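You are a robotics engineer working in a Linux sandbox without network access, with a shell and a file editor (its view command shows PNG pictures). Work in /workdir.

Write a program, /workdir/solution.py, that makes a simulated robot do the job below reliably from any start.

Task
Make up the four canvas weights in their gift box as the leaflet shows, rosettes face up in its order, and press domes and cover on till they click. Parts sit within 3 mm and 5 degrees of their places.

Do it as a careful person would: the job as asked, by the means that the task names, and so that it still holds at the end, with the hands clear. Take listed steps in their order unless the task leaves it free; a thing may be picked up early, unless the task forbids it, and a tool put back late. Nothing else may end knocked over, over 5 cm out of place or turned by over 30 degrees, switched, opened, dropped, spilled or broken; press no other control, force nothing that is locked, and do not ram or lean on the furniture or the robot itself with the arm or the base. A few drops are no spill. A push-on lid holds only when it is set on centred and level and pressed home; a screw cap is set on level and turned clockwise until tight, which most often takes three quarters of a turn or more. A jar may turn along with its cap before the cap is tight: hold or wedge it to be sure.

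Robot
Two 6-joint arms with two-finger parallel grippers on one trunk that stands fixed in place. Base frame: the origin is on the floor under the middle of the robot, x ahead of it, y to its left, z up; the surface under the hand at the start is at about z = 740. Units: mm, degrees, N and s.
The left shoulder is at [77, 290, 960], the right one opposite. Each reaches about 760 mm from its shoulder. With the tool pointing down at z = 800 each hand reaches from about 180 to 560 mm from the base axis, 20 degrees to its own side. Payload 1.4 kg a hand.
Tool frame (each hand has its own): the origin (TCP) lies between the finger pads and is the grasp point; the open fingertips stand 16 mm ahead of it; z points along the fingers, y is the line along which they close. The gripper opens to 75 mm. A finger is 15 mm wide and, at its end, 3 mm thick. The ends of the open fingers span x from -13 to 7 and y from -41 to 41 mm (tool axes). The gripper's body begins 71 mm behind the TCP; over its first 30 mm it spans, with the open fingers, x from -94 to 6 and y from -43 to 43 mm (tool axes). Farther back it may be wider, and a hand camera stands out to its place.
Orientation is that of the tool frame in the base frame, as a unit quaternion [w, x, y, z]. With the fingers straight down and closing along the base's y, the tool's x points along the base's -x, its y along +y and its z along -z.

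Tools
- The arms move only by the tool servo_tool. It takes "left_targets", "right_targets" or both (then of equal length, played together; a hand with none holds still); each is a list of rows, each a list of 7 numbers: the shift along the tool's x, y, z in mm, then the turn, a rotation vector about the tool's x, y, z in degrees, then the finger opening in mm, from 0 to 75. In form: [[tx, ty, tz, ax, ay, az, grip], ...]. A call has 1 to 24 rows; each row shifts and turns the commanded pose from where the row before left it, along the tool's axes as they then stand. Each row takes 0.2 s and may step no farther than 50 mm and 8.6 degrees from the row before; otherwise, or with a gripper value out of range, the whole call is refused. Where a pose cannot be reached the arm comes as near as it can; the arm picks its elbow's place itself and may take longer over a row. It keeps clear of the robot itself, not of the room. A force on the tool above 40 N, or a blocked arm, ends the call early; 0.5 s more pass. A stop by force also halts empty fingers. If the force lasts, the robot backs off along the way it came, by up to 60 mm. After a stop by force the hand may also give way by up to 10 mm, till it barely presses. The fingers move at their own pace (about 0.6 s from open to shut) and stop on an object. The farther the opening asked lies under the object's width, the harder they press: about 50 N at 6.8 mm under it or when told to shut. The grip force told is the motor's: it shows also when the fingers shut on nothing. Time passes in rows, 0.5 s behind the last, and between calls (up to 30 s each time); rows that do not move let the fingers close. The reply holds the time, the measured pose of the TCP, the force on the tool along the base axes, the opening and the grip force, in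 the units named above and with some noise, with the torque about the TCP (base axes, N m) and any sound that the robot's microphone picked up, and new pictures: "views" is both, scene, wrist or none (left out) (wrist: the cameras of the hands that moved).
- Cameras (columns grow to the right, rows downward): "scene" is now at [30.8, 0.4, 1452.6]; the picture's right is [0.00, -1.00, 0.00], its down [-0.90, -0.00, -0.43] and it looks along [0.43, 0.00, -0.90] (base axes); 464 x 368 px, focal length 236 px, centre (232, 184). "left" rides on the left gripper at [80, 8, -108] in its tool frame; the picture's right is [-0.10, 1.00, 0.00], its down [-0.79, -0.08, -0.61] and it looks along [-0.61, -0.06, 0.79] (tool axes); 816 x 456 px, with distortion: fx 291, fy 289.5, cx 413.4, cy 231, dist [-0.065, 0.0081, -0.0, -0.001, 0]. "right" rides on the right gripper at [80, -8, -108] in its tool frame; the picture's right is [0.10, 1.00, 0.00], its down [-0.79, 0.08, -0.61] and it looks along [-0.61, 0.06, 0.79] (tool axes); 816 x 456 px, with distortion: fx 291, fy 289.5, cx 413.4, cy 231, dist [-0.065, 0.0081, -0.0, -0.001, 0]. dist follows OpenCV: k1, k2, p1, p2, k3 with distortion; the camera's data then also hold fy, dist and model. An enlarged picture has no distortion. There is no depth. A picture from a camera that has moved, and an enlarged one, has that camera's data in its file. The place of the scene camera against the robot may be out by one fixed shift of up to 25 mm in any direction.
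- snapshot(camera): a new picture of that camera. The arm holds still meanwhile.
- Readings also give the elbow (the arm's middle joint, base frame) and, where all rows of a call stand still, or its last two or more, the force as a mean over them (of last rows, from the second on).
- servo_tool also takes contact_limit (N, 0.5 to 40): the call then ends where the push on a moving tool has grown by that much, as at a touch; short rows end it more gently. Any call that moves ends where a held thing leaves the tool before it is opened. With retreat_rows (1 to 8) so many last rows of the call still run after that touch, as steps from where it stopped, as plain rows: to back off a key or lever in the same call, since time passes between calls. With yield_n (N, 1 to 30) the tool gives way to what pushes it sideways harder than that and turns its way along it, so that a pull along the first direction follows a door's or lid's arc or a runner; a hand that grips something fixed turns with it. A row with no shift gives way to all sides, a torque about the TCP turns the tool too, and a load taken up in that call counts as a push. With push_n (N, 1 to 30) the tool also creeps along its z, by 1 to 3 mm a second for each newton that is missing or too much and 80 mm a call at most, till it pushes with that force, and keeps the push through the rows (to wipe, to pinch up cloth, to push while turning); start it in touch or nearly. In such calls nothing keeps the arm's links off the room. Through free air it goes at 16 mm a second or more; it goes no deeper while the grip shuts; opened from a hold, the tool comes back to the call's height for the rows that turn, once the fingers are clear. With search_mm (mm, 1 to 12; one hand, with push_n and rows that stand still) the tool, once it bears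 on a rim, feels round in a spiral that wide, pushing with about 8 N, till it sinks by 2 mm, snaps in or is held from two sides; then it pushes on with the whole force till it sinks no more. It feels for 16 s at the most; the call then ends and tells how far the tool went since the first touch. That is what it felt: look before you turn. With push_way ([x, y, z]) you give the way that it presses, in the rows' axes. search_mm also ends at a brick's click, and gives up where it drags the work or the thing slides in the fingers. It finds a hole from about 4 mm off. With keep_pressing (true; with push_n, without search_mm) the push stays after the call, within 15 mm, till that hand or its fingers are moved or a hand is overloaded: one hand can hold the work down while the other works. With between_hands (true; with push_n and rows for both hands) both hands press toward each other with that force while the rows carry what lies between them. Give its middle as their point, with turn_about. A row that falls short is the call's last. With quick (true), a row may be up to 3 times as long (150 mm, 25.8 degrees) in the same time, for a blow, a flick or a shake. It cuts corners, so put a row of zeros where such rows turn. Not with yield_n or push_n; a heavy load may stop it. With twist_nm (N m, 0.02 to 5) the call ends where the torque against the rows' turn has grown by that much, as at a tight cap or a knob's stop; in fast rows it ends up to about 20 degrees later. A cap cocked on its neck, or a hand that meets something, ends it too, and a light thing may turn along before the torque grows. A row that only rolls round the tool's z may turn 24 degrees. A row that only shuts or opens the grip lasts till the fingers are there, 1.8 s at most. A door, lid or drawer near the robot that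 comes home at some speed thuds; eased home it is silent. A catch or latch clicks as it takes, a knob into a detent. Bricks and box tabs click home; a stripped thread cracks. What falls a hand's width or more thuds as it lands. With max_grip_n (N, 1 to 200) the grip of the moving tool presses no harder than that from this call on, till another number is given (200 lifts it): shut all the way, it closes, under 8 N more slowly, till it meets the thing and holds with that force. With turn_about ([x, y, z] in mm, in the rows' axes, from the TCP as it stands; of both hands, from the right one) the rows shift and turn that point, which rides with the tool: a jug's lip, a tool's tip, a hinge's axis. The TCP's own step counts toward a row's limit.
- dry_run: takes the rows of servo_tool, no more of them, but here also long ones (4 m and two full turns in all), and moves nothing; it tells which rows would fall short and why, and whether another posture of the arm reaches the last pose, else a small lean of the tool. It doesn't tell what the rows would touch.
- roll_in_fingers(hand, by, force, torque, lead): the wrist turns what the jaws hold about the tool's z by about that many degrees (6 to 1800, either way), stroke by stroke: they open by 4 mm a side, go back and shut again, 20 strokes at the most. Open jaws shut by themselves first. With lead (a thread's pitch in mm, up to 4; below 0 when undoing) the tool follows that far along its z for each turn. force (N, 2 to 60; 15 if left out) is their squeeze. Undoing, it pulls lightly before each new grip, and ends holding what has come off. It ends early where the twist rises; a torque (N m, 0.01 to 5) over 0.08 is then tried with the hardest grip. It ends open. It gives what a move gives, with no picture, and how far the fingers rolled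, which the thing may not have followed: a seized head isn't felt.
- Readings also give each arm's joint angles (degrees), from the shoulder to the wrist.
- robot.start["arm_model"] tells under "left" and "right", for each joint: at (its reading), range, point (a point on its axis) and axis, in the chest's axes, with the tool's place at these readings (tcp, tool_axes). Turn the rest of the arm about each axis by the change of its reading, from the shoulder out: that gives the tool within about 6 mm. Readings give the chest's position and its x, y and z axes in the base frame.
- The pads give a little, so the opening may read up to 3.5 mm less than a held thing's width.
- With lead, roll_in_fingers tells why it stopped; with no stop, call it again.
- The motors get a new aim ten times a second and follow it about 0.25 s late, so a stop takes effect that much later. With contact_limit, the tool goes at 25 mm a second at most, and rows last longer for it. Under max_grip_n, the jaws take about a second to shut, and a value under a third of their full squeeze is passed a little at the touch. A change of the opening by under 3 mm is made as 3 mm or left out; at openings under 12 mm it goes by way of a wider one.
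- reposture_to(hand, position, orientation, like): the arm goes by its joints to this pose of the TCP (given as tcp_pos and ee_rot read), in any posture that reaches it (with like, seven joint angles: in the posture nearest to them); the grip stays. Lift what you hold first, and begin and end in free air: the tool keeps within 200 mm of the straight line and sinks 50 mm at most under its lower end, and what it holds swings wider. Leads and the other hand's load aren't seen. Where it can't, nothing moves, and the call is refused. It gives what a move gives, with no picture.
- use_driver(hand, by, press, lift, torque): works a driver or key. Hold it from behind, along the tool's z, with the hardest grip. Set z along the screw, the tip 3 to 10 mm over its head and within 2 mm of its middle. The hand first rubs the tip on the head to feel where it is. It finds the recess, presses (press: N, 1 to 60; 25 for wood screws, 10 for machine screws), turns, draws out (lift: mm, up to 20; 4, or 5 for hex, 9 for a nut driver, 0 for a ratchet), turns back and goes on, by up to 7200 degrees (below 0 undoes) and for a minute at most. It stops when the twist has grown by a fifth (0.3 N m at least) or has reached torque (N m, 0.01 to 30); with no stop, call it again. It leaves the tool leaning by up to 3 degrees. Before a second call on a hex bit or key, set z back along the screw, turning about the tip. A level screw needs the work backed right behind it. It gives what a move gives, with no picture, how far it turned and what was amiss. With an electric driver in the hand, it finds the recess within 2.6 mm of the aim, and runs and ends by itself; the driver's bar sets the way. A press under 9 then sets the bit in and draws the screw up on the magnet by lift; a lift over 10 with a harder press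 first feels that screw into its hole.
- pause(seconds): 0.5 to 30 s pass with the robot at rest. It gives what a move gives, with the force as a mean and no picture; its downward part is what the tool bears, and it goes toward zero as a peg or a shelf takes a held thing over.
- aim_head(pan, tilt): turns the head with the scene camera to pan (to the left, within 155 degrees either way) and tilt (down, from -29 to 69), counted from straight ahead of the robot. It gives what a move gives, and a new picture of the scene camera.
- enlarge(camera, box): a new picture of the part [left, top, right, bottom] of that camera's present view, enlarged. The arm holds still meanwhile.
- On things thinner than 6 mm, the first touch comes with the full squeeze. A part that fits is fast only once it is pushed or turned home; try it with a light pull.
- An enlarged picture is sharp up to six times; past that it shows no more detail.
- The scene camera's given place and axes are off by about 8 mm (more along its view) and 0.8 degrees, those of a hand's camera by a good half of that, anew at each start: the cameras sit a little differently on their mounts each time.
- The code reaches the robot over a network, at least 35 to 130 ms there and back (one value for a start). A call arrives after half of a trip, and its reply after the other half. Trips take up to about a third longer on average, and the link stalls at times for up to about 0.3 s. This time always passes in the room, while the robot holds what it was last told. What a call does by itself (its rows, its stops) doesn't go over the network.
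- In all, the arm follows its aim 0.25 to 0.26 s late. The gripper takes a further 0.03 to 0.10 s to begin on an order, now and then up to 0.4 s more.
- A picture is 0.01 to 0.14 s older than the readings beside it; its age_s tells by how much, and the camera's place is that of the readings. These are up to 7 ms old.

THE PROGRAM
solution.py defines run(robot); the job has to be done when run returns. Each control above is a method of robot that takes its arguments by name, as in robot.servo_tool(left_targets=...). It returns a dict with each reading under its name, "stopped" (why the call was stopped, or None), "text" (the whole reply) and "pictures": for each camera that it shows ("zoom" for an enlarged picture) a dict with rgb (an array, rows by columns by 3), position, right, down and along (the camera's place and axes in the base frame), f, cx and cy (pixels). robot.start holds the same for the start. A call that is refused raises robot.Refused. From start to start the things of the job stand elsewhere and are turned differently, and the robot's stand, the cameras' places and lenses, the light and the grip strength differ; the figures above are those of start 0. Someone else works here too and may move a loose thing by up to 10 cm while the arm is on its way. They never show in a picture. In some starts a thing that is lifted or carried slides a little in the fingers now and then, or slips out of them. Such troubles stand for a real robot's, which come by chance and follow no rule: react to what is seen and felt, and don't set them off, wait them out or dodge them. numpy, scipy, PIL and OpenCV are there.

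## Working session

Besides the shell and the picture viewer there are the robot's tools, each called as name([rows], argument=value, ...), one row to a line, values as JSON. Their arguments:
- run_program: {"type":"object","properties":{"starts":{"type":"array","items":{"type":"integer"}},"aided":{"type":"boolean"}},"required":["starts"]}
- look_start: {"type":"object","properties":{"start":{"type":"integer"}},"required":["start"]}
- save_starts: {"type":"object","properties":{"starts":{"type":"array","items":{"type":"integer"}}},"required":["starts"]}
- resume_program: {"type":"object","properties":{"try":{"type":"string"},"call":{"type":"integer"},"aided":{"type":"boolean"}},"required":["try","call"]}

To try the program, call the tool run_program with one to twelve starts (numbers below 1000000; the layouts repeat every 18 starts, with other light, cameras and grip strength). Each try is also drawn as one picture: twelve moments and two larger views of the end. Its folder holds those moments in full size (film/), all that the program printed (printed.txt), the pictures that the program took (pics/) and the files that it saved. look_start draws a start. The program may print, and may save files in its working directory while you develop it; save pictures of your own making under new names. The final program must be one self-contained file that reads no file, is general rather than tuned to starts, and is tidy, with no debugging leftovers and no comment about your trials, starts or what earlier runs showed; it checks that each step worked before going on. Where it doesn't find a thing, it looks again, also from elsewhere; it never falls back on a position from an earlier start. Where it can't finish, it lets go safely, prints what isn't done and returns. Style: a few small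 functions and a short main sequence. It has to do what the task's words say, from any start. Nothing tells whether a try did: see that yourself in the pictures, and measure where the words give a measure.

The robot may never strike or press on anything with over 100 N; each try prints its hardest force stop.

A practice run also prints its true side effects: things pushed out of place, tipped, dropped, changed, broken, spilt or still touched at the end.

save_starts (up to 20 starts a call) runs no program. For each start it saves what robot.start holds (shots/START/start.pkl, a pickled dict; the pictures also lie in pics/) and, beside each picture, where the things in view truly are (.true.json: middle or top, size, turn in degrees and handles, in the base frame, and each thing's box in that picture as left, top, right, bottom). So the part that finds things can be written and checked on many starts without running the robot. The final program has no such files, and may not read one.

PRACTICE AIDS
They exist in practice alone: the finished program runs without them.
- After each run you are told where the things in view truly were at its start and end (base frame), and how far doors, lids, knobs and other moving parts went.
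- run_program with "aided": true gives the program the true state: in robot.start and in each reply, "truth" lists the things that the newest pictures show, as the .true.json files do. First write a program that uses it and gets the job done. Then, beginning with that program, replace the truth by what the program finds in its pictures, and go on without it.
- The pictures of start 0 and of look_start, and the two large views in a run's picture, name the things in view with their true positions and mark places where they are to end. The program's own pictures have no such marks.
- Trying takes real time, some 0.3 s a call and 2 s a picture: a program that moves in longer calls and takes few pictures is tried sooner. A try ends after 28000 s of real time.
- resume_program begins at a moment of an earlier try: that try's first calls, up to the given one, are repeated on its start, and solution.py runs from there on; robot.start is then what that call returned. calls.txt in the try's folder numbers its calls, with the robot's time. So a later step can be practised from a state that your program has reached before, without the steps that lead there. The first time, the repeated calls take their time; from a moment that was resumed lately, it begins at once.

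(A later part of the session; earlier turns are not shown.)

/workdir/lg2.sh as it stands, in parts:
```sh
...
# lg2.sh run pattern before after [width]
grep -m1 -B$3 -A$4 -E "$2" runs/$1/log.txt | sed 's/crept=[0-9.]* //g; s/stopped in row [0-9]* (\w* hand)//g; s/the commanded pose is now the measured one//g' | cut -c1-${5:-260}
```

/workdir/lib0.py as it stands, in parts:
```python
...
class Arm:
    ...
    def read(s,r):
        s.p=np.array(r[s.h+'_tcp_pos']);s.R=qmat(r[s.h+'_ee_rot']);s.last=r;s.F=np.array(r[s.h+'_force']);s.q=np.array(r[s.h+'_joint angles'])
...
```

```bash
cd /workdir && for s in 127 91 73 55; do echo "=== $s"; sed -n '/== cover/,$p' runs/068_start$s/log.txt | sed 's/crept=[0-9.]* //g; s/head=[0-9.]* by=\[[^]]*\] //g' | cut -c1-190; done
```

```text
=== 127
121| == cover right 15.50 [-20.0 -1.5 21.0 -4.9 157.8 -27.8]
121| sup=0.84
122| sup=0.78
123| sup=0.74
124| miss=[-0.1 1.1 1.7 -0.1 0.7 0.0] w=67.20
126| box=0.65 moved=[2.5 -0.8 1.4] held=[0.4 -0.3 -2.6 -1.7 0.3 0.5] sup=0.53 rel 46 [0.7 2.5 40.5 -1.7 1.5 0.7] [-0.6 -0.1 -1.8]
128| box=0.66 moved=[0.4 0.2 0.0] held=[0.4 -0.1 0.1 -0.3 -0.3 0.2] sup=0.54 rel 46 [-0.3 -1.1 46.8 -2.1 1.9 0.1] [-0.9 -1.1 -1.6]
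130| box=0.60 moved=[0.3 -1.5 -0.1] held=[0.0 -1.0 -0.4 -2.1 -0.0 -0.0] sup=0.63 rel 28 [1.4 -1.4 27.1 -3.7 0.9 0.1] [-2.4 0.8 -0.7]
132| box=0.70 moved=[0.3 -0.4 -0.1] held=[0.2 -0.2 -0.2 -0.4 -0.1 -0.1] sup=0.65 rel 28 [0.7 0.1 28.1 -3.4 1.1 0.1] [-1.4 -0.7 -1.2]
134| box=0.62 moved=[-1.3 1.8 -1.0] held=[0.0 0.2 -0.1 -0.3 -0.1 0.2] sup=0.58 rel 17 [0.2 1.2 17.7 -4.0 3.2 0.1] [-2.1 -0.3 -0.5]
136| box=0.62 moved=[-0.1 0.3 0.0] held=[0.1 -0.0 -0.1 -0.1 0.0 0.0] sup=0.55 rel 17 [1.4 1.2 17.8 -4.3 3.1 0.2] [0.3 0.2 -0.8]
138| box=0.60 moved=[-0.0 0.0 0.0] held=[-0.0 -0.1 -0.1 -0.2 0.1 0.0] sup=0.56 rel 12 [1.4 1.1 17.6 -4.7 3.2 0.2] [0.3 0.2 -0.8]
140| box=0.59 moved=[1.7 -2.4 -0.1] held=[0.6 -0.1 0.2 -0.7 -0.5 0.1] sup=0.58 rel 11 [0.3 2.0 10.0 -3.1 1.8 0.4] [-3.0 -0.5 0.0]
142| box=0.63 moved=[0.4 0.1 0.3] held=[-0.1 0.0 0.5 0.1 -0.3 0.0] sup=0.54 rel 0 [-0.1 1.7 5.8 1.5 -0.8 0.1] [1.7 0.1 2.7]
144| box=0.66 moved=[-0.8 2.1 1.3] held=[-1.3 0.0 -1.0 -0.2 -1.5 0.3] sup=0.55 rel 46 [-4.2 -0.6 43.5 -0.3 -0.9 -0.3] [1.0 -0.5 -1.5]
146| box=0.66 moved=[0.0 1.2 0.1] held=[0.4 -0.7 -0.1 -1.6 0.6 0.2] sup=0.59 rel 46 [-0.9 -0.1 43.8 -1.4 -1.0 0.2] [-0.5 0.1 -1.0]
148| box=0.64 moved=[0.3 -2.4 -0.5] held=[-0.2 0.0 -0.1 0.1 0.1 -0.0] sup=0.59 rel 28 [1.9 -0.8 28.7 2.4 -1.1 0.1] [-2.6 -2.4 -0.5]
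150| box=0.65 moved=[0.1 -0.1 -0.1] held=[0.0 -0.2 0.0 -0.2 -0.0 -0.1] sup=0.60 rel 28 [1.2 -0.1 28.4 2.4 -1.0 0.1] [-3.9 -0.8 -1.1]
152| box=0.67 moved=[0.0 0.5 -1.3] held=[0.4 0.2 -0.8 -0.2 0.0 0.0] sup=0.61 rel 17 [-2.7 -1.2 16.5 3.7 -2.9 0.1] [-1.3 0.4 -0.8]
154| box=0.66 moved=[0.5 0.2 -0.1] held=[-0.2 -0.2 0.1 0.1 0.4 -0.3] sup=0.62 rel 12 [-2.3 -2.2 13.8 3.1 -2.7 0.1] [1.9 0.9 3.0]
156| box=0.65 moved=[-1.1 1.9 0.3] held=[-0.1 -0.5 -0.5 -0.3 0.1 -0.2] sup=0.58 rel 11 [0.2 0.5 9.3 3.4 -2.1 -0.3] [-3.9 -1.5 -0.6]
158| box=0.61 moved=[-0.4 -0.4 0.2] held=[-0.2 -0.3 0.9 -1.0 0.2 0.3] sup=0.64 rel 0 [0.1 1.0 3.0 0.3 -0.5 0.1] [-4.1 -3.0 4.0]
158| box=0.58 moved=[1.0 -0.1 -0.1] RES [-0.1 -0.5 2.3 -0.9 -0.2 -0.3] 0.75 0.88
159| 8 12.90 11 14.70 14 19.10 heard=snap 17 21.40 [-2.7 -2.0 -1.6]
=== 91
137| == cover right 15.64 [-20.0 -1.5 21.0 -4.9 157.8 -27.8]
137| sup=0.76
138| sup=0.77
139| sup=0.82
140| miss=[-2.7 -0.7 -0.6 0.8 0.5 0.3] w=66.10
142| box=0.59 moved=[0.8 -1.2 0.8] held=[-0.4 -1.4 -2.5 -0.8 0.3 0.3] sup=0.64 rel 46 [0.8 -0.4 41.5 -0.8 0.9 0.6] [0.7 0.0 -0.2]
144| box=0.60 moved=[-0.7 -1.1 0.7] held=[-0.1 0.2 0.6 -0.6 0.0 0.3] sup=0.64 rel 28 [1.1 -0.3 27.7 -3.0 1.0 0.2] [0.0 0.0 -0.3]
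146| box=0.62 moved=[0.7 -0.2 1.0] held=[0.3 -0.0 0.5 0.0 -0.4 -0.0] sup=0.64 rel 17 [3.3 3.0 17.0 -3.0 2.8 0.1] [-2.3 -1.8 -1.0]
148| box=0.63 moved=[0.4 0.5 -0.8] held=[0.0 -0.2 -0.4 -0.5 0.1 0.1] sup=0.62 rel 17 [3.1 2.8 17.5 -3.3 3.0 0.2] [-0.6 -1.2 -1.1]
150| box=0.63 moved=[0.3 0.7 -1.2] held=[-0.1 0.0 -0.2 -0.0 0.2 0.1] sup=0.57 rel 12 [2.5 2.8 18.6 -3.0 3.4 0.3] [-0.6 -1.2 -1.1]
152| box=0.63 moved=[1.2 -2.4 -0.5] held=[0.5 -0.1 -0.2 -0.6 -0.7 0.5] sup=0.60 rel 11 [1.0 2.5 10.0 -3.7 1.8 0.2] [-0.7 -0.2 2.3]
154| box=0.52 moved=[-1.6 1.2 1.1] held=[0.6 -0.3 0.6 -0.6 -0.8 0.1] sup=0.60 rel 0 [-0.3 1.1 4.6 0.0 -0.5 0.2] [1.4 0.6 6.2]
154| box=0.52 moved=[-0.6 1.9 -1.6] RES [0.6 1.6 -0.4 1.4 0.3 0.1] 0.53 0.49 RES [0.8 -0.5 3.4 -0.3 0.2 0.0] 0.72 0.83 RES [-0.4 -0.3 3.0 -0.4 -0.0 -0.1] 0.65 0.77
155| 8 12.30 heard=snap 11 15.50 [-2.4 -1.2 0.5]
=== 73
126| == cover right 14.93 [0.0 -1.5 21.0 -7.0 148.0 -26.1]
126| sup=0.84
127| sup=0.75
128| sup=0.69
129| miss=[1.6 0.2 -1.2 -0.2 1.0 0.2] w=66.90
131| box=0.61 moved=[1.3 -2.0 1.6] held=[0.1 -0.3 -0.9 -0.5 0.9 0.1] sup=0.58 rel 46 [1.2 2.5 41.3 -0.0 1.0 0.3] [0.3 -0.1 -2.5]
133| box=0.64 moved=[0.2 -1.0 0.2] held=[1.0 -0.3 0.1 -0.3 -0.6 0.2] sup=0.59 rel 46 [3.5 0.6 44.3 -0.1 0.9 0.6] [-1.9 -0.8 -1.5]
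135| box=0.60 moved=[0.2 0.1 0.2] held=[-2.3 0.0 0.2 -0.0 -0.4 -0.0] sup=0.60 rel 46 [-1.6 -0.7 46.5 -0.1 1.4 0.3] [-2.0 -0.2 -2.3]
137| box=0.64 moved=[-1.2 2.6 -1.0] held=[0.6 -0.4 -0.5 -0.9 0.1 -0.0] sup=0.64 rel 28 [-1.6 -1.4 27.3 -2.4 1.7 -0.4] [-1.3 -1.0 0.1]
139| box=0.68 moved=[0.1 0.1 0.1] held=[0.1 -0.4 -0.1 -0.6 -0.0 -0.1] sup=0.60 rel 28 [-1.0 -1.2 27.8 -2.7 1.8 -0.3] [-1.6 -1.3 -0.2]
141| box=0.60 moved=[0.1 -0.4 -0.2] held=[-0.1 0.2 0.1 0.5 -0.0 -0.0] sup=0.68 rel 17 [2.5 2.1 17.2 -2.8 3.1 -0.0] [-1.7 -0.4 -0.7]
143| box=0.57 moved=[-0.7 0.6 -0.5] held=[1.4 0.3 0.2 0.1 -1.1 0.7] sup=0.54 rel 12 [5.4 -2.2 14.5 -4.8 1.2 -0.2] [1.2 0.7 0.6]
145| box=0.61 moved=[2.1 -4.1 -0.4] held=[-0.0 0.1 0.3 -0.1 -0.9 0.4] sup=0.59 rel 11 [4.4 -2.1 14.4 -4.2 0.8 0.1] [-1.0 0.5 1.8]
147| box=0.62 moved=[-0.1 0.8 -0.1] held=[0.2 0.3 0.1 1.0 0.4 -0.3] sup=0.56 rel 0 [4.2 -2.0 11.6 0.3 -0.5 -0.0] [-0.7 0.3 7.3]
149| box=0.61 moved=[-1.0 2.1 1.4] held=[-0.9 -0.2 -0.2 -0.4 -0.1 -0.2] sup=0.57 rel 46 [-4.6 -1.1 43.7 0.7 1.1 -0.3] [-2.1 -0.6 -0.8]
151| box=0.65 moved=[0.1 0.3 -0.2] held=[-0.7 -0.3 -1.5 -1.2 0.1 0.0] sup=0.58 rel 46 [0.6 0.2 45.0 0.2 -0.1 0.3] [0.8 0.5 -0.9]
153| box=0.68 moved=[0.5 -1.8 -0.5] held=[0.1 -0.1 -0.1 -0.2 0.1 -0.0] sup=0.62 rel 28 [1.1 0.8 27.4 2.3 -1.1 -0.1] [-1.3 -0.2 -1.6]
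155| box=0.68 moved=[0.4 0.3 -0.1] held=[1.0 -0.1 0.1 0.0 0.0 -0.1] sup=0.60 rel 17 [-2.0 -1.1 16.2 4.1 -2.8 -0.1] [-2.1 -0.7 -0.9]
157| box=0.67 moved=[0.6 -0.3 -1.0] held=[0.3 -0.0 -0.6 -0.5 -0.0 0.0] sup=0.65 rel 12 [-1.4 -2.1 15.4 2.8 -3.1 0.0] [1.6 0.7 -0.3]
159| box=0.63 moved=[-0.3 0.3 1.0] held=[-0.2 -0.3 -0.1 -0.6 0.2 0.1] sup=0.61 rel 11 [-1.7 -2.4 13.1 2.1 -2.9 -0.0] [1.6 0.7 -0.3]
161| box=0.66 moved=[-1.5 2.3 -0.2] held=[0.1 0.2 0.3 0.6 0.1 0.1] sup=0.61 rel 0 [-0.5 1.0 2.1 1.0 -0.2 -0.0] [-3.4 -0.4 3.0]
161| box=0.54 moved=[0.7 -0.1 0.4] RES [-0.0 0.2 2.5 1.4 0.3 -0.0] 0.54 0.55 RES [-0.2 -0.7 3.3 -0.8 -0.3 -0.3] 0.74 0.86 RES [0.2 -0.5 2.7 -1.0 0.2 -0.0] 0.73 0.82
162| 8 12.40 heard=snap 11 16.80 [-2.4 -1.4 -0.1]
=== 55
116| == cover right 15.86 [-20.0 -1.5 21.0 -4.9 157.8 -27.8]
116| sup=0.80
117| sup=0.74
118| sup=0.81
119| miss=[-1.5 0.2 1.1 0.6 0.3 -0.0] w=66.40
121| box=0.58 moved=[0.4 1.3 1.0] held=[0.3 -0.5 -1.5 -1.3 0.3 0.5] sup=0.60 rel 46 [-1.8 1.2 42.7 -1.1 0.6 0.6] [-0.5 -0.8 -0.7]
123| box=0.58 moved=[0.2 -0.1 0.2] held=[-0.2 -0.0 0.6 0.1 -0.7 0.1] sup=0.59 rel 46 [0.9 -0.5 45.8 -1.2 -0.4 0.4] [-1.2 0.2 -1.5]
125| box=0.62 moved=[-0.2 1.5 -1.6] held=[-0.1 0.1 -0.7 -0.1 0.2 0.2] sup=0.60 rel 28 [-1.9 1.1 27.6 -1.6 1.5 0.1] [-2.3 -1.5 -1.6]
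127| box=0.60 moved=[0.5 0.1 -0.2] held=[0.3 -0.0 -0.2 0.0 0.1 -0.0] sup=0.62 rel 28 [-1.3 1.1 27.7 -1.2 1.6 0.1] [1.1 -0.8 -0.6]
129| box=0.63 moved=[-1.0 -0.7 1.6] held=[-0.6 -0.2 -0.0 -0.6 -0.4 0.3] sup=0.64 rel 17 [2.3 4.2 14.3 -3.9 2.3 0.1] [1.1 1.3 -1.0]
131| box=0.61 moved=[0.0 -0.2 0.1] held=[-0.2 -0.2 -0.1 -0.3 0.0 0.0] sup=0.60 rel 17 [2.3 4.2 14.2 -4.3 2.3 0.1] [1.1 1.3 -1.0]
133| box=0.62 moved=[-0.0 0.7 -0.5] held=[-0.6 -0.0 -0.1 -0.2 -0.0 0.0] sup=0.55 rel 17 [1.1 4.3 14.6 -4.7 2.3 -0.0] [1.1 1.3 -1.0]
135| box=0.60 moved=[-0.2 -0.3 0.3] held=[-0.3 -0.0 -0.1 -0.0 0.2 -0.0] sup=0.56 rel 17 [1.2 4.3 14.2 -5.0 2.4 0.0] [1.1 1.3 -1.0]
137| box=0.59 moved=[-0.1 -0.3 0.1] held=[-0.1 -0.0 -0.0 -0.1 -0.1 -0.0] sup=0.56 rel 12 [1.3 4.4 14.1 -5.3 2.3 0.0] [1.1 1.3 -1.0]
139| box=0.55 moved=[0.9 -2.9 -1.1] held=[1.3 0.1 -0.4 -0.1 0.0 0.4] sup=0.64 rel 11 [2.3 3.8 10.8 -3.0 2.2 0.2] [-1.6 0.4 1.6]
141| box=0.62 moved=[1.3 -0.2 0.7] held=[0.2 -0.3 0.6 -0.5 -0.5 0.3] sup=0.53 rel 0 [3.2 3.7 9.6 -0.6 -1.1 1.4] [-3.0 1.1 5.2]
143| box=0.57 moved=[-1.4 2.4 1.6] held=[-1.1 -0.5 0.2 -0.6 -0.4 0.1] sup=0.44 rel 46 [-2.7 -2.7 46.1 -0.4 1.0 0.0] [2.1 0.6 -0.4]
145| box=0.61 moved=[0.3 1.2 -2.1] held=[0.9 -2.8 -3.9 -1.4 0.9 -0.6] sup=0.52 rel 46 [-1.2 -0.8 42.6 -0.3 1.4 -0.5] [-0.4 0.3 -0.4]
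147| box=0.65 moved=[1.2 -2.6 0.5] held=[-0.6 0.0 0.2 -0.6 0.7 -0.5] sup=0.54 rel 28 [2.6 1.5 28.1 2.5 -0.8 -0.4] [-1.5 0.7 -0.6]
149| box=0.66 moved=[-0.6 0.4 -0.2] held=[0.1 -0.0 -0.0 -0.3 0.1 -0.2] sup=0.56 rel 28 [-0.6 0.8 28.5 2.2 0.1 -0.4] [-3.7 -0.9 0.0]
151| box=0.66 moved=[0.4 -0.5 -0.2] held=[-0.3 -0.1 -0.1 -0.2 0.4 -0.2] sup=0.58 rel 17 [-2.6 -1.4 16.4 3.5 -2.1 -0.1] [-4.4 -1.3 0.0]
153| box=0.67 moved=[0.4 0.1 0.1] held=[-0.2 -0.4 -0.7 -0.1 0.3 -0.2] sup=0.61 rel 12 [-2.2 -2.0 12.1 3.1 -2.1 -0.2] [0.9 0.0 0.6]
155| box=0.62 moved=[-0.3 1.3 0.2] held=[-0.1 0.0 0.3 -0.3 0.2 0.2] sup=0.56 rel 11 [1.0 1.6 9.5 3.3 -1.9 0.1] [-0.9 -0.7 -1.2]
157| box=0.50 moved=[-2.7 1.4 0.7] held=[-0.1 2.5 1.4 0.5 0.5 0.1] sup=0.57 rel 0 [-0.4 2.5 3.3 1.5 0.2 -0.1] [-3.2 -2.1 3.7]
157| box=0.57 moved=[1.1 0.4 -1.0] RES [-0.6 0.4 2.2 1.4 0.1 -0.1] 0.51 0.49 RES [0.6 -0.4 2.9 -0.9 0.2 -0.0] 0.72 0.80 RES [0.6 -0.4 2.8 -0.9 0.3 0.0] 0.72 0.80
158| 8 10.80 11 14.90 14 19.60 heard=snap 17 22.60 [-3.0 -1.2 -2.0]
```

```bash
cd /workdir && cat build.sh && ls src && ./build.sh final && wc -l solution.py && cp solution.py tmp/final_069.py && grep -nE "note\(|show\(|#D|pickle|open\(|truth|imwrite|savez|TODO|XXX" solution.py; python -c "import ast;ast.parse(open('/workdir/solution.py').read());print('ok')"
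```

```text
#!/bin/bash
# ./build.sh [extra files] -> dev build ; ./build.sh final -> stripped
cd /workdir
if [ "$1" = final ]; then cat src/*.py | grep -v '#D$' > solution.py; else cat src/*.py "$@" > solution.py; fi
python3 -c "import ast;ast.parse(open('/workdir/solution.py').read())"
a_geometry.py
b_shapes.py
c_views.py
d_arm.py
e_find.py
f_table.py
g_job.py
h_load.py
i_round.py
j_cover.py
k_main.py
1669 solution.py
ok
```

```bash
cd /workdir && sed -n 1,560p solution.py
```

```text
"""Makes up four canvas weights in their gift box: shells, slugs, rosette discs, domes, cover.

The head camera finds the parts. The hand cameras calibrate the arms on the box and measure each
part before it is gripped, in the fingers and in its place. Units: mm, degrees, N.
"""
from collections import namedtuple
from itertools import permutations, product

import cv2
import numpy as np
from numpy.linalg import inv, norm
from scipy.ndimage import gaussian_filter1d
from scipy.optimize import least_squares
from scipy.spatial.transform import Rotation

TABLE = 740.0
UP = np.array([0.0, 0.0, 1.0])


class Trouble(Exception):
    """A step did not work."""


# ---------------------------------------------------------------- poses

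def pose(shift=(0, 0, 0), turn=(0, 0, 0)):
    """The 4 x 4 matrix of a shift and a rotation vector."""
    T = np.eye(4)
    T[:3, :3] = cv2.Rodrigues(np.radians(np.array(turn, float)))[0]
    T[:3, 3] = shift
    return T


def twist(T):
    """Shift and rotation vector of a pose, as six numbers."""
    return np.r_[T[:3, 3], Rotation.from_matrix(T[:3, :3]).as_rotvec(degrees=True)]


def apply(T, points):
    return np.asarray(points, float) @ T[:3, :3].T + T[:3, 3]


def heading(azimuth):
    return np.array([np.cos(np.radians(azimuth)), np.sin(np.radians(azimuth)), 0.0])


def azimuth_of(vector):
    return np.degrees(np.arctan2(vector[1], vector[0]))


def lean_of(T):
    return np.degrees(np.arccos(np.clip(T[2, 2], -1, 1)))


def level(T, z=None):
    """The same pose without its lean."""
    return pose([T[0, 3], T[1, 3], T[2, 3] if z is None else z], UP * azimuth_of(T[:3, 0]))


def hand_pose(tip, azimuth, tilt, side=0):
    """Fingertips at tip, the camera looking along azimuth, the fingers leaning that way by tilt and to its left by side."""
    return pose(tip, UP * azimuth) @ pose(turn=(side, 0, 0)) @ pose(turn=(0, 180 - tilt, 0))


def raised(T, by):
    return pose(UP * by) @ T


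def between(A, B, share):
    step = twist(inv(A) @ B) * share
    return A @ pose(step[:3], step[3:])


def variations(reach, step):
    """Poses on a grid round the identity; reach and step are each a shift and a rotation vector."""
    spans = [np.arange(-round(r / s), round(r / s) + 1) * s for r, s in zip(reach, np.broadcast_to(step, 6))]
    shifts = np.array(list(product(*spans[:3])))
    poses = np.array([pose(turn=turn) for turn in product(*spans[3:])])[:, None].repeat(len(shifts), 1)
    poses[:, :, :3, 3] = shifts
    return poses.reshape(-1, 4, 4)


# ---------------------------------------------------------------- shapes

def circle(radius, z, x=0.0):
    angle = np.arange(60) * np.pi / 30
    out = np.c_[np.cos(angle), np.sin(angle), 0 * angle]
    return np.c_[radius * out + [x, 0, z], np.cross(UP, out)]


def path(corners, spacing=3.0):
    """Points and tangents along straight lines through the corners."""
    pieces = []
    for a, b in zip(np.array(corners[:-1], float), np.array(corners[1:], float)):
        count = int(np.ceil(norm(b - a) / spacing))
        share = (np.arange(count)[:, None] + 0.5) / count
        pieces.append(np.c_[a + share * (b - a), np.tile((b - a) / norm(b - a), (count, 1))])
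    return np.vstack(pieces)


def rectangle(length, width, z):
    return path([(x * length / 2, y * width / 2, z) for x, y in ((-1, -1), (1, -1), (1, 1), (-1, 1), (-1, -1))])


class Shape:
    """The sharp edges of a thing, a test for points inside it and its round wall (radius, foot, top).
    The origin is the middle of its foot."""

    def __init__(self, edges, inside=None, wall=None):
        edges = np.vstack(edges)
        self.points, self.tangents, self.wall = edges[:, :3], edges[:, 3:], wall
        self.inside = inside or (lambda X: np.zeros(X.shape[:-1], bool))

    def edges(self, eye):
        """Points and tangents of the edges, with the flanks of the wall as seen from eye."""
        edges = [np.c_[self.points, self.tangents]]
        if self.wall and norm(eye[:2]) > 2 * self.wall[0]:
            radius, foot, top = self.wall
            for side in (-1, 1):
                flank = radius * heading(azimuth_of(eye) + side * np.degrees(np.arccos(radius / norm(eye[:2]))))
                edges.append(path([flank + UP * (foot + 1), flank + UP * (top - 1)], 1.5))
        return np.hsplit(np.vstack(edges), 2)


def turned(corners, rings):
    """A round thing from its corners (radius, z) and solid rings (inner, outer, foot, top), the wall's first."""
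    def inside(X):
        r, z = np.hypot(X[..., 0], X[..., 1]), X[..., 2]
        return np.any([(r >= a) & (r < b) & (z > foot) & (z < top) for a, b, foot, top in rings], axis=0)
    return Shape([circle(*corner) for corner in corners], inside, rings[0][1:])


def joined(parts):
    """One shape of several (shape, place)."""
    edges = [np.c_[apply(T, shape.points), shape.tangents @ T[:3, :3].T] for shape, T in parts]
    return Shape(edges, lambda X: np.any([shape.inside(apply(inv(T), X)) for shape, T in parts], axis=0))


def inside_box(X):
    x, y, z = abs(X[..., 0]), abs(X[..., 1]), X[..., 2]
    pocket = (np.hypot(abs(x - 56) - 28, y) < 24.4) & (z > 10)
    return ((x < 118) & (y < 30) & (z < 8) | (x < 113.6) & (y < 27.2) & (z < 16)) & ~pocket


def finger_outline(opening):
    outline = np.array([(-24.2, 0, -21.5), (-5.2, 0, -0.3), (5.1, 0, 0), (5.4, 2.8, 0.5), (5.8, 6.8, -23.1)])
    return Shape([path((outline + [0, opening / 2, 0]) * [1, side, 1], 1.0) for side in (-1, 1)])


POCKETS = (-84, -28, 28, 84)
COLOURS = ("red", "yellow", "green", "blue")
BOX = Shape([rectangle(236, 60, 0), rectangle(236, 60, 8), rectangle(227.2, 54.4, 8), rectangle(227.2, 54.4, 16)]
            + [circle(r, z, x) for x in POCKETS for r, z in ((24.4, 16), (24.4, 10), (12, 10))], inside_box)
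SHELL = turned([(24, 0), (24, 15), (21.2, 15), (21.2, 19.2), (20.4, 20), (18.9, 20), (18.9, 15), (16.5, 15)],
               [(16.5, 24, 0, 15), (0, 24, 0, 4), (15.5, 24, 4, 14), (18.9, 21.2, 15, 19.2), (18.9, 20.4, 19, 20)])
SLUG = turned([(14, 12), (15, 11), (15, 1)], [(0, 15, 1, 11), (0, 14, 0, 12)])
SLUG_FACE = Shape([circle(14, 12)])
DISC = turned([(18.5, 0), (18.5, 4)], [(0, 18.5, 0, 4)])
DOME = turned([(24, 0), (24, 10.5), (23.5, 11), (21.5, 11)],
              [(0, 24, 0, 10.5), (0, 23.5, 10, 11), (0, 20.5, 11, 13.5), (0, 17, 13, 16), (0, 10, 15, 18)])
COVER_SIZE = (232.4, 60.0, 40.9)
COVER = Shape([rectangle(*COVER_SIZE[:2], z) for z in (0, 3.2, COVER_SIZE[2] - 3.2, COVER_SIZE[2])])
COVER_TOP = Shape([rectangle(*COVER_SIZE[:2], z) for z in (COVER_SIZE[2] - 3.2, COVER_SIZE[2])])
COVER_BLOCK = np.array(list(product((-128, 128), (-40, 40), (-8, 41))))
COVER_ENDS = np.array([(-112, 0, 0), (112, 0, 0)])
LEAFLET = Shape([path([(45, -210, 96), (0, -210, 0), (0, 210, 0), (45, 210, 96)], 6)])


# ---------------------------------------------------------------- pictures

# Ranges of hue (degrees), saturation and brightness (the table's is 1).
TINTS = {"red": (340, 372, 0.5, 1, 0.15, 9), "yellow": (38, 66, 0.5, 1, 0.3, 9), "green": (90, 165, 0.4, 1, 0.12, 9),
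         "blue": (205, 240, 0.6, 1, 0.2, 9), "purple": (250, 305, 0.35, 1, 0.04, 9), "gold": (22, 60, 0.25, 1, 0.15, 1.2),
         "navy": (205, 250, 0.2, 0.62, 0.08, 0.9), "grey": (0, 360, 0, 0.2, 0.3, 9), "pale": (0, 360, 0, 0.42, 0.4, 9)}


def camera_pose(picture):
    T = pose(picture["position"])
    T[:3, :3] = Rotation.from_matrix(np.c_[picture["right"], picture["down"], picture["along"]]).as_matrix()
    return T


class View:
    """A picture with its camera's pose; free marks the pixels that the fingers do not hide."""

    def __init__(self, picture, correction=np.eye(4), white=None):
        self.image, self.white = picture["rgb"].astype(np.float32), white
        self.T = correction @ camera_pose(picture)
        self.focal = np.array([picture["f"], picture.get("fy", picture["f"])])
        self.centre = np.array([picture["cx"], picture["cy"]])
        self.barrel = picture.get("dist", (0, 0))[:2]
        self.size = np.array(self.image.shape[1::-1])
        self.free = np.ones(self.image.shape[:2], np.float32)

    def project(self, points):
        X = apply(inv(self.T), points)
        xy = X[..., :2] / np.maximum(X[..., 2:], 1)
        r2 = np.minimum((xy ** 2).sum(-1, keepdims=True), 4)
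        return xy * (1 + self.barrel[0] * r2 + self.barrel[1] * r2 ** 2) * self.focal + self.centre

    def scale(self, point):
        """Pixels per millimetre at a point."""
        return self.focal[0] / norm(point - self.T[:3, 3])

    def frame(self, points):
        """The box, within the picture, that holds these points."""
        pixels = self.project(points)
        low = np.clip(pixels.min(0), 0, self.size - 24)
        return [int(v) for v in np.r_[low, np.clip(pixels.max(0), low + 24, self.size)]]

    def hide(self, points):
        """Marks the pixels that a thing with these corners hides."""
        cv2.fillConvexPoly(self.free, cv2.convexHull(self.project(points).clip(-9000, 9000).astype(np.int32)), 0)

    def table_colour(self):
        colours = self.image[self.free > 0]
        return np.median(colours[colours.sum(1) >= np.median(colours.sum(1))], axis=0)

    def tint(self, name):
        """Marks the pixels of this tint."""
        first, last, dull, rich, dark, bright = TINTS[name]
        white = self.table_colour() if self.white is None else self.white
        hue, saturation, value = cv2.split(cv2.cvtColor(np.float32(self.image / white), cv2.COLOR_RGB2HSV))
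        return self.free * (((hue - first) % 360 <= last - first) & (saturation >= dull) & (saturation <= rich)
                            & (value >= dark) & (value <= bright))

    def tinted(self, name, points):
        """The share of these points that show this tint."""
        pixels = self.project(points)[None]
        return sample(self.tint(name), pixels).sum() / max(sample(self.free, pixels).sum(), 0.4 * len(points))

    def lightness(self, points, percentile):
        return np.percentile(sample(self.image, self.project(points)[None]).sum(2), percentile)

    def edge_offsets(self, pixels, normals, reach):
        """How far along each normal the nearest clear edge lies, and how clear it is (0 to 1)."""
        steps = np.arange(-reach - 3, reach + 3.01, 0.5)
        lines = pixels[:, None] + steps[:, None] * normals[:, None]
        profile = sum(sample(self.image, lines + aside * normals[:, None, ::-1] * [-1, 1]) for aside in (-1.5, 0, 1.5)) / 3
        slope = 2 * norm(gaussian_filter1d(profile, 2, axis=1, order=1), axis=2) / (profile.mean((1, 2))[:, None] + 25)
        peak = (slope >= np.roll(slope, 1, 1)) & (slope > np.roll(slope, -1, 1)) & (abs(steps) <= reach) & (slope > 0.015)
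        clear = peak * np.tanh(slope / 0.06)
        best = (clear * np.exp(-(steps / reach) ** 2)).argmax(1).clip(1, len(steps) - 2)
        a, b, c = (slope[np.arange(len(best)), best + k] for k in (-1, 0, 1))
        offsets = steps[best] + 0.25 * (a - c) / np.minimum(a - 2 * b + c, -1e-6)
        return offsets.clip(-reach, reach), clear[np.arange(len(best)), best]


def sample(image, pixels):
    return cv2.remap(image, pixels.astype(np.float32), None, cv2.INTER_LINEAR, borderMode=cv2.BORDER_CONSTANT)


def edge_field(image, blur):
    """Each pixel's edge direction as a vector of twice its angle, of length 0 (flat) to 1 (clear edge)."""
    smooth = cv2.GaussianBlur(image, (0, 0), 0.8)
    light = 8 * (smooth.mean(2, keepdims=True) + 25)
    gx, gy = cv2.Sobel(smooth, -1, 1, 0) / light, cv2.Sobel(smooth, -1, 0, 1) / light
    field = np.dstack([(gx * gx - gy * gy).sum(2), (2 * gx * gy).sum(2)])
    field /= (gx * gx + gy * gy).sum(2, keepdims=True) + 0.04 ** 2
    return cv2.GaussianBlur(field, (0, 0), blur)


def doubled(normals):
    return np.stack([normals[..., 0] ** 2 - normals[..., 1] ** 2, 2 * normals[..., 0] * normals[..., 1]], -1)


def outline(view, shape, T, others=()):
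    """The shape's edge points that the view shows, with their pixels and normals."""
    edges, tangents = shape.edges(apply(inv(T), view.T[:3, 3]))
    points = apply(T, edges)
    toward = view.T[:3, 3] - points
    steps = np.r_[0.3, np.arange(1, 20, 0.7), np.arange(20, 90, 1.5)]
    rays = points[:, None] + toward[:, None] / norm(toward, axis=1)[:, None, None] * steps[:, None]
    pixels = view.project(points)
    shown = (sample(view.free, pixels[None])[0] > 0.99) & ((pixels > 5) & (pixels < view.size - 6)).all(1)
    for other, place in [(shape, T), *others]:
        shown &= ~other.inside(apply(inv(place), rays)).any(1)
    along = view.project(apply(T, edges + 0.1 * tangents)) - pixels
    normals = along[:, ::-1] * [1, -1] / (norm(along, axis=1)[:, None] + 1e-9)
    return edges[shown], pixels[shown], normals[shown]


def align(views, shape, poses, others, step, count):
    """Of these poses, which lie step apart, so many distinct ones whose edges lie best on those in one view or several."""
    T, scores = poses[len(poses) // 2], np.zeros(len(poses))
    for view in np.atleast_1d(views):
        points, _, normals = outline(view, shape, T, others)
        if len(points) < 12:
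            continue
        keep = slice(None, None, len(points) // 150 + 1)
        field = edge_field(view.image, 0.4 * step * view.scale(T[:3, 3])) * view.free[..., None]
        for first in range(0, len(poses), 4000):
            some = poses[first:first + 4000]
            placed = points[keep] @ some[:, :3, :3].transpose(0, 2, 1) + some[:, None, :3, 3]
            scores[first:first + 4000] += (sample(field, view.project(placed)) * doubled(normals[keep])).sum((1, 2))
    found = []
    while len(found) < count and scores.max() > 0:
        found.append(poses[scores.argmax()])
        scores[norm(poses[:, :3, 3] - found[-1][:3, 3], axis=1) < 1.8 * step] = 0
    return found


def edge_misses(view, shape, T, others, reach):
    """For each edge point shown: how its pixel moves with T, how far the picture's edge is, how clear, and the reach in pixels."""
    points, pixels, normals = outline(view, shape, T, others)
    if len(points) < 12:
        return np.zeros((0, 9))
    reach = max(2.0, reach * view.scale(T[:3, 3]))
    moved = [view.project(apply(T @ pose(step[:3], step[3:]), points)) for step in 0.01 * np.eye(6)]
    slopes = 100 * ((np.array(moved) - pixels) * normals).sum(2).T
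    return np.column_stack([slopes, *view.edge_offsets(pixels, normals, reach), np.full(len(points), reach)])


def fit(views, shape, T, spread, others=(), reaches=(1.5, 1, 0.7, 0.5)):
    """Refines T on the edges in one view or several; spread says how far it may move.
    Returns the pose and the share of the outline that the pictures bear out."""
    prior, support = T, 0.0
    for reach in reaches:
        misses = np.vstack([edge_misses(view, shape, T, others, reach) for view in np.atleast_1d(views)])
        if not len(misses):
            return T, 0.0
        slopes, (offsets, clear, span) = misses[:, :6], misses[:, 6:].T
        stiff, away, step = np.diag(1 / np.square(spread)), twist(inv(prior) @ T), np.zeros(6)
        for softness in (1, 0.5, 0.25, 0.2):
            weights = 0.5 * clear ** 2 / (1 + ((slopes @ step - offsets) / (softness * span)) ** 2) ** 2
            step = np.linalg.solve(slopes.T * weights @ slopes + stiff, slopes.T * weights @ offsets - stiff @ away)
        T = T @ pose(step[:3], step[3:])
        support = np.mean((abs(slopes @ step - offsets) < 1.0) & (clear > 0))
    return T, support


def best_of(fits):
    return max(fits, key=lambda found: found[1])


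def match(views, shape, poses, spread, others=(), step=1.0, count=3, **options):
    """The best fit that starts from the middle one of these poses or from one of those that align best."""
    middle = poses[len(poses) // 2]
    starts = [T for T in align(views, shape, poses, others, step, count) if not np.array_equal(T, middle)]
    return best_of(fit(views, shape, T, spread, others, **options) for T in [middle, *starts])

# ---------------------------------------------------------------- arms

JOINTS = [0, 1, 3, 4, 5, 6]
TIP = pose((1, 0, 16))
CAMERA = np.array([79.0, 0.0, -124.0])
MARGINS = np.array([(2, -2), (2, -2), (18, -2), (2, -2), (2, -2), (2, -2)])
SLACK = np.array([0.35, 0.75, 0.5, 0.3, 0.45, 0.45])
GIVE = np.array([0.75, 0.85, 0.75, 3.8, 5.0, 5.0])
FINGER_PARTS = ([(-6, 0, 1), (6, 0, 1), (6, 3.5, 1), (-32, 0, -29), (8, 0, -29), (8, 8.5, -29)],
                [(-32, 0, -29), (8, 0, -29), (8, 8.5, -29), (-75, 0, -80), (15, 0, -80), (15, 45, -80)])
BODY_PARTS = (list(product((-94, 8), (-32, 25), (-80, -125))), list(product((-84, -4), (-32, 10), (-125, -260))))
HAND_BALLS = np.array([(x, side * y, z, radius) for side in (-1, 1)
                       for x, y, z, radius in ((83, 9, -135, 26), (-17, 32, -59, 43), (-79, 44, -80, 30), (0, 36, -15, 18))])
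SIGHT_BALLS = np.linspace((*CAMERA, 0), (0, 0, 0, 24), 16)


def beam_gap(tip, balls=HAND_BALLS):
    """How far a hand, or its camera's view of the fingertips, keeps from the beam on which the two arms stand."""
    x, y, z = apply(tip, balls[:, :3]).T
    beyond = np.c_[x - 154, abs(y) - 422, abs(z - 829) - 23]
    return (norm(beyond.clip(0), axis=1) + beyond.max(1).clip(None, 0) - balls[:, 3]).min()


class Arm:
    """One arm. Poses are those of the fingertips, corrected for the errors of the joint readings."""

    def __init__(self, robot, side):
        self.robot, self.side, self.sign = robot, side, 1 if side == "left" else -1
        model, chest = robot.start["arm_model"][side], pose(robot.start["chest position"])
        chest[:3, :3] = np.transpose(robot.start["chest axes"])
        self.zero, self.limits = np.array(model["at"])[JOINTS], np.array(model["range"])[JOINTS]
        self.pivots = apply(chest, model["point"])[JOINTS]
        self.axes = np.array([axis / norm(axis) for axis in np.array(model["axis"])[JOINTS] @ chest[:3, :3].T])
        self.tool = chest @ pose(model["tcp"], Rotation.from_matrix(np.transpose(model["tool_axes"])).as_rotvec(degrees=True))
        self.offsets, self.stand, self.mount = np.zeros(6), np.eye(4), np.eye(4)
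        self.snaps, self.shunned = 0, []
        self.take(robot.start)
        self.command, self.opening = self.read, 75
        self.lens, self.first_read, self.white = robot.start["pictures"][side], self.read, None

    def take(self, reply):
        """Keeps the readings of a reply."""
        self.reply = reply
        self.snaps += any(word in str(reply.get("heard")) for word in ("snap", "click"))
        self.read = pose(reply[self.side + "_tcp_pos"],
                         Rotation.from_quat(np.roll(reply[self.side + "_ee_rot"], -1)).as_rotvec(degrees=True))
        self.q = self.solve(self.read, np.array(reply[self.side + "_joint angles"])[JOINTS])[0]
        self.width, self.force = reply[self.side + "_grip_width"], np.array(reply[self.side + "_force"])

    def chain(self, q):
        """The tool's pose at these joint angles, with the joints' pivots and axes."""
        T, pivots, axes = np.eye(4), [], []
        for pivot, axis, angle in zip(self.pivots, self.axes, q - self.zero):
            pivots.append(apply(T, pivot))
            axes.append(T[:3, :3] @ axis)
            step = pose(turn=axis * angle)
            step[:3, 3] = pivot - step[:3, :3] @ pivot
            T = T @ step
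        return T @ self.tool, np.array(pivots), np.array(axes)

    def solve(self, goal, q, offsets=0):
        """The joint angles, from q on, that bring the tool nearest to goal, and by how much they miss it."""
        for _ in range(30):
            T, pivots, axes = self.chain(q + offsets)
            miss = np.r_[goal[:3, 3] - T[:3, 3], 200 * np.radians(twist(goal @ inv(T))[3:])]
            if norm(miss) < 0.02:
                break
            slopes = np.c_[np.cross(axes, T[:3, 3] - pivots), 200 * axes]
            step = np.degrees(slopes @ np.linalg.solve(slopes.T @ slopes + 25 * np.eye(6), miss))
            q = np.clip(q + step / max(1, abs(step).max() / 25), *self.limits.T)
        return q, norm(miss)

    def joints_for(self, goal, q=None):
        return self.solve(inv(self.stand) @ goal @ inv(TIP), self.q if q is None else q, self.offsets)

    def tip_at(self, q):
        return self.stand @ self.chain(q + self.offsets)[0] @ TIP

    @property
    def tip(self):
        return self.tip_at(self.q)

    @property
    def lead(self):
        """How far the command is ahead of each joint."""
        return self.solve(self.command, self.q)[0] - self.q

    def strain(self, goal):
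        """How awkward it is to reach goal: 0 is easy, infinite is out of reach or against the robot itself.
        Poses near those in which a step has failed count as harder, and so do those in which the beam hides the work."""
        shoulder, roughly = self.pivots[0, :2], inv(self.stand) @ goal
        if norm(roughly[:2, 3] - shoulder) > 680 or beam_gap(roughly) < -20:
            return np.inf
        q, miss = self.joints_for(goal, self.guess(goal))
        read = self.chain(q)[0] @ TIP
        room, gap = min((q - self.limits[:, 0]).min(), (self.limits[:, 1] - q).min()), beam_gap(read)
        if miss > 0.3 or room < 4 or gap < 8 or not 28 < q[2] < 145 or norm(apply(read, CAMERA)[:2] - shoulder) < 104:
            return np.inf
        failures = sum(norm(twist(inv(T) @ goal) / (60, 60, 60, 7, 7, 25)) < 1 for T in self.shunned)
        elbow = max(0, 0.15 * (60 - q[2]), 0.3 * (q[2] - 118))
        hidden = max(0, 14 - beam_gap(roughly, SIGHT_BALLS))
        return elbow + 0.3 * max(0, 12 - room) + 0.2 * max(0, 25 - gap) + 0.5 * hidden + 0.01 * abs(q[5]) + 4 * failures

    # ---- moving

    def play(self, postures, **options):
        """Commands the joints through these postures."""
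        rows = []
        for q in postures:
            goal = self.chain(np.clip(q, *(self.limits + MARGINS).T))[0]
            step = twist(inv(self.command) @ goal)
            count = int(max(norm(step[:3]) / 45, norm(step[3:]) / 8)) + 1
            for left in range(count, 0, -1):
                following = between(self.command, goal, 1 / left)
                rows.append([*map(float, twist(inv(self.command) @ following)), float(self.opening)])
                self.command = following
        for first in range(0, len(rows), 24):
            self.take(self.robot.servo_tool(**{self.side + "_targets": rows[first:first + 24]}, **options))
            reason = self.reply["stopped"] or next((key for key in self.reply if "out of reach" in key), None)
            if reason:
                self.shunned.append(self.tip_at(postures[-1]))
                self.anchor(self.read)
                raise Trouble(f"the {self.side} arm stopped: {reason}")

    def anchor(self, command):
        """Commands a pose close by outright, since the steps of the rows add up to an error. A refusal does no harm."""
        self.command = command
        orientation = np.roll(Rotation.from_matrix(command[:3, :3]).as_quat(), 1)
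        try:
            self.take(self.robot.reposture_to(hand=self.side, position=command[:3, 3].tolist(), orientation=orientation.tolist(),
                                              like=self.reply[self.side + "_joint angles"]))
        except self.robot.Refused:
            pass

    def glide(self, *goals, step=30, **options):
        """Moves along straight lines through the goals, leading each joint by the slack of its friction."""
        q, here, postures = self.q, self.tip, []
        lead = np.clip(self.lead, -SLACK, SLACK)
        for goal in goals:
            way = twist(inv(here) @ goal)
            count = int(max(norm(way[:3]) / step, norm(way[3:]) / 7)) + 1
            for k in range(1, count + 1):
                following, miss = self.joints_for(between(here, goal, k / count), q)
                lead = np.clip(lead + (following - q) * SLACK / 0.06, -SLACK, SLACK)
                q = following
                postures.append(q + lead)
            here = goal
        if miss > 25:
            self.shunned.append(here)
            raise Trouble(f"the {self.side} arm finds no way to its goal")
        self.play(postures, **options)

    def travel(self, goal, height, points=((0, 0, 0),)):
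        """Lifts these points of the hand to height, swings over by the joints, clear of the beam, and comes down to goal."""
        def lack(T):
            return max(0, height - apply(T, points)[:, 2].min())
        first = self.joints_for(raised(self.tip, lack(self.tip)))[0]
        last = self.joints_for(raised(goal, lack(goal)), self.guess(goal))[0]
        way = []
        for q in np.linspace(first, last, int(abs(last - first).max() / 6) + 2):
            T = self.tip_at(q)
            way.append(pose((max(0, 15 - beam_gap(raised(self.chain(q)[0] @ TIP, lack(T)))), 0, lack(T))) @ T)
        self.glide(*way, goal, step=40)
        self.anchor(self.command)

    def guess(self, goal):
        """A posture with the elbow up from which to solve for goal. The right arm is the left one mirrored."""
        bearing = azimuth_of(goal[:3, 3] - self.pivots[0])
        roll = (azimuth_of(-goal[:3, 0]) - bearing + 180) % 360 - 180
        return np.clip([-self.sign * bearing, 35, 75, 65, 90, self.sign * roll], *self.limits.T)

    def settle(self, goal, within=(1.0, 1.0), points=((0, 0, 0),)):
        """Goes to goal until these points of the hand lie within so much of their places (sideways, in height).
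        False if something is in the way."""
        for _ in range(10):
            miss = apply(goal, points) - apply(self.tip, points)
            sideways, height = norm(miss[:, :2], axis=1).max(), miss[:, 2].mean()
            if sideways < within[0] and abs(height) < within[1]:
                return True
            if max(sideways, abs(height)) > 6:
                self.glide(raised(goal, 2 * (height < -6)), step=8)
            elif (abs(self.lead) > SLACK + 1.3)[2:].any():
                return False
            else:
                self.nudge(apply(self.tip, points), np.r_[miss[:, :2].ravel(), height * (abs(height) > within[1] / 2)])
        return max(sideways, abs(height)) < 3

    def nudge(self, points, shifts):
        """Shifts points of the hand sideways and their middle in height, by elbow and wrist, which have the least play."""
        _, pivots, axes = self.chain(self.q + self.offsets)
        moves = np.radians(np.cross(axes[2:], points[:, None] - pivots[2:]))
        slopes = np.vstack([*moves[..., :2].transpose(0, 2, 1), moves[..., 2].mean(0)])
        first = self.q + self.lead
        last = first + np.r_[0, 0, np.linalg.solve(slopes.T @ slopes + 0.03 * np.eye(4), slopes.T @ shifts)]
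        self.play([(first + last) / 2, last])

    def lean_on(self, goals, force, aside=0):
        """Commands the soft joints beyond these poses, so that the tips pass through them pushing down with force, and aside."""
        q, postures = self.q, []
        for goal in goals:
            q = self.joints_for(goal, q)[0]
            T, pivots, axes = self.chain(q)
            torques = np.cross(axes, (T @ TIP)[:3, 3] - pivots) @ (aside - force * UP) / 1000
            postures.append(q + GIVE * torques + SLACK * np.clip(5 * torques, -1, 1))
        self.play(postures)

    def grip(self, opening, force=200):
        """Opens or shuts the fingers."""
        self.opening = opening
        self.take(self.robot.servo_tool(**{self.side + "_targets": [[0.0] * 6 + [float(opening)]]}, max_grip_n=force))

    def release(self):
        """Opens the fingers a little and draws them back. If they are wedged in something, they give way first."""
        self.grip(min(75, self.width + 10))
        if self.width < self.opening - 3:
            self.grip(max(0, self.width - 3.5))
        self.glide(self.tip @ pose(-30 * UP), step=8)

    def rise(self, by):
```

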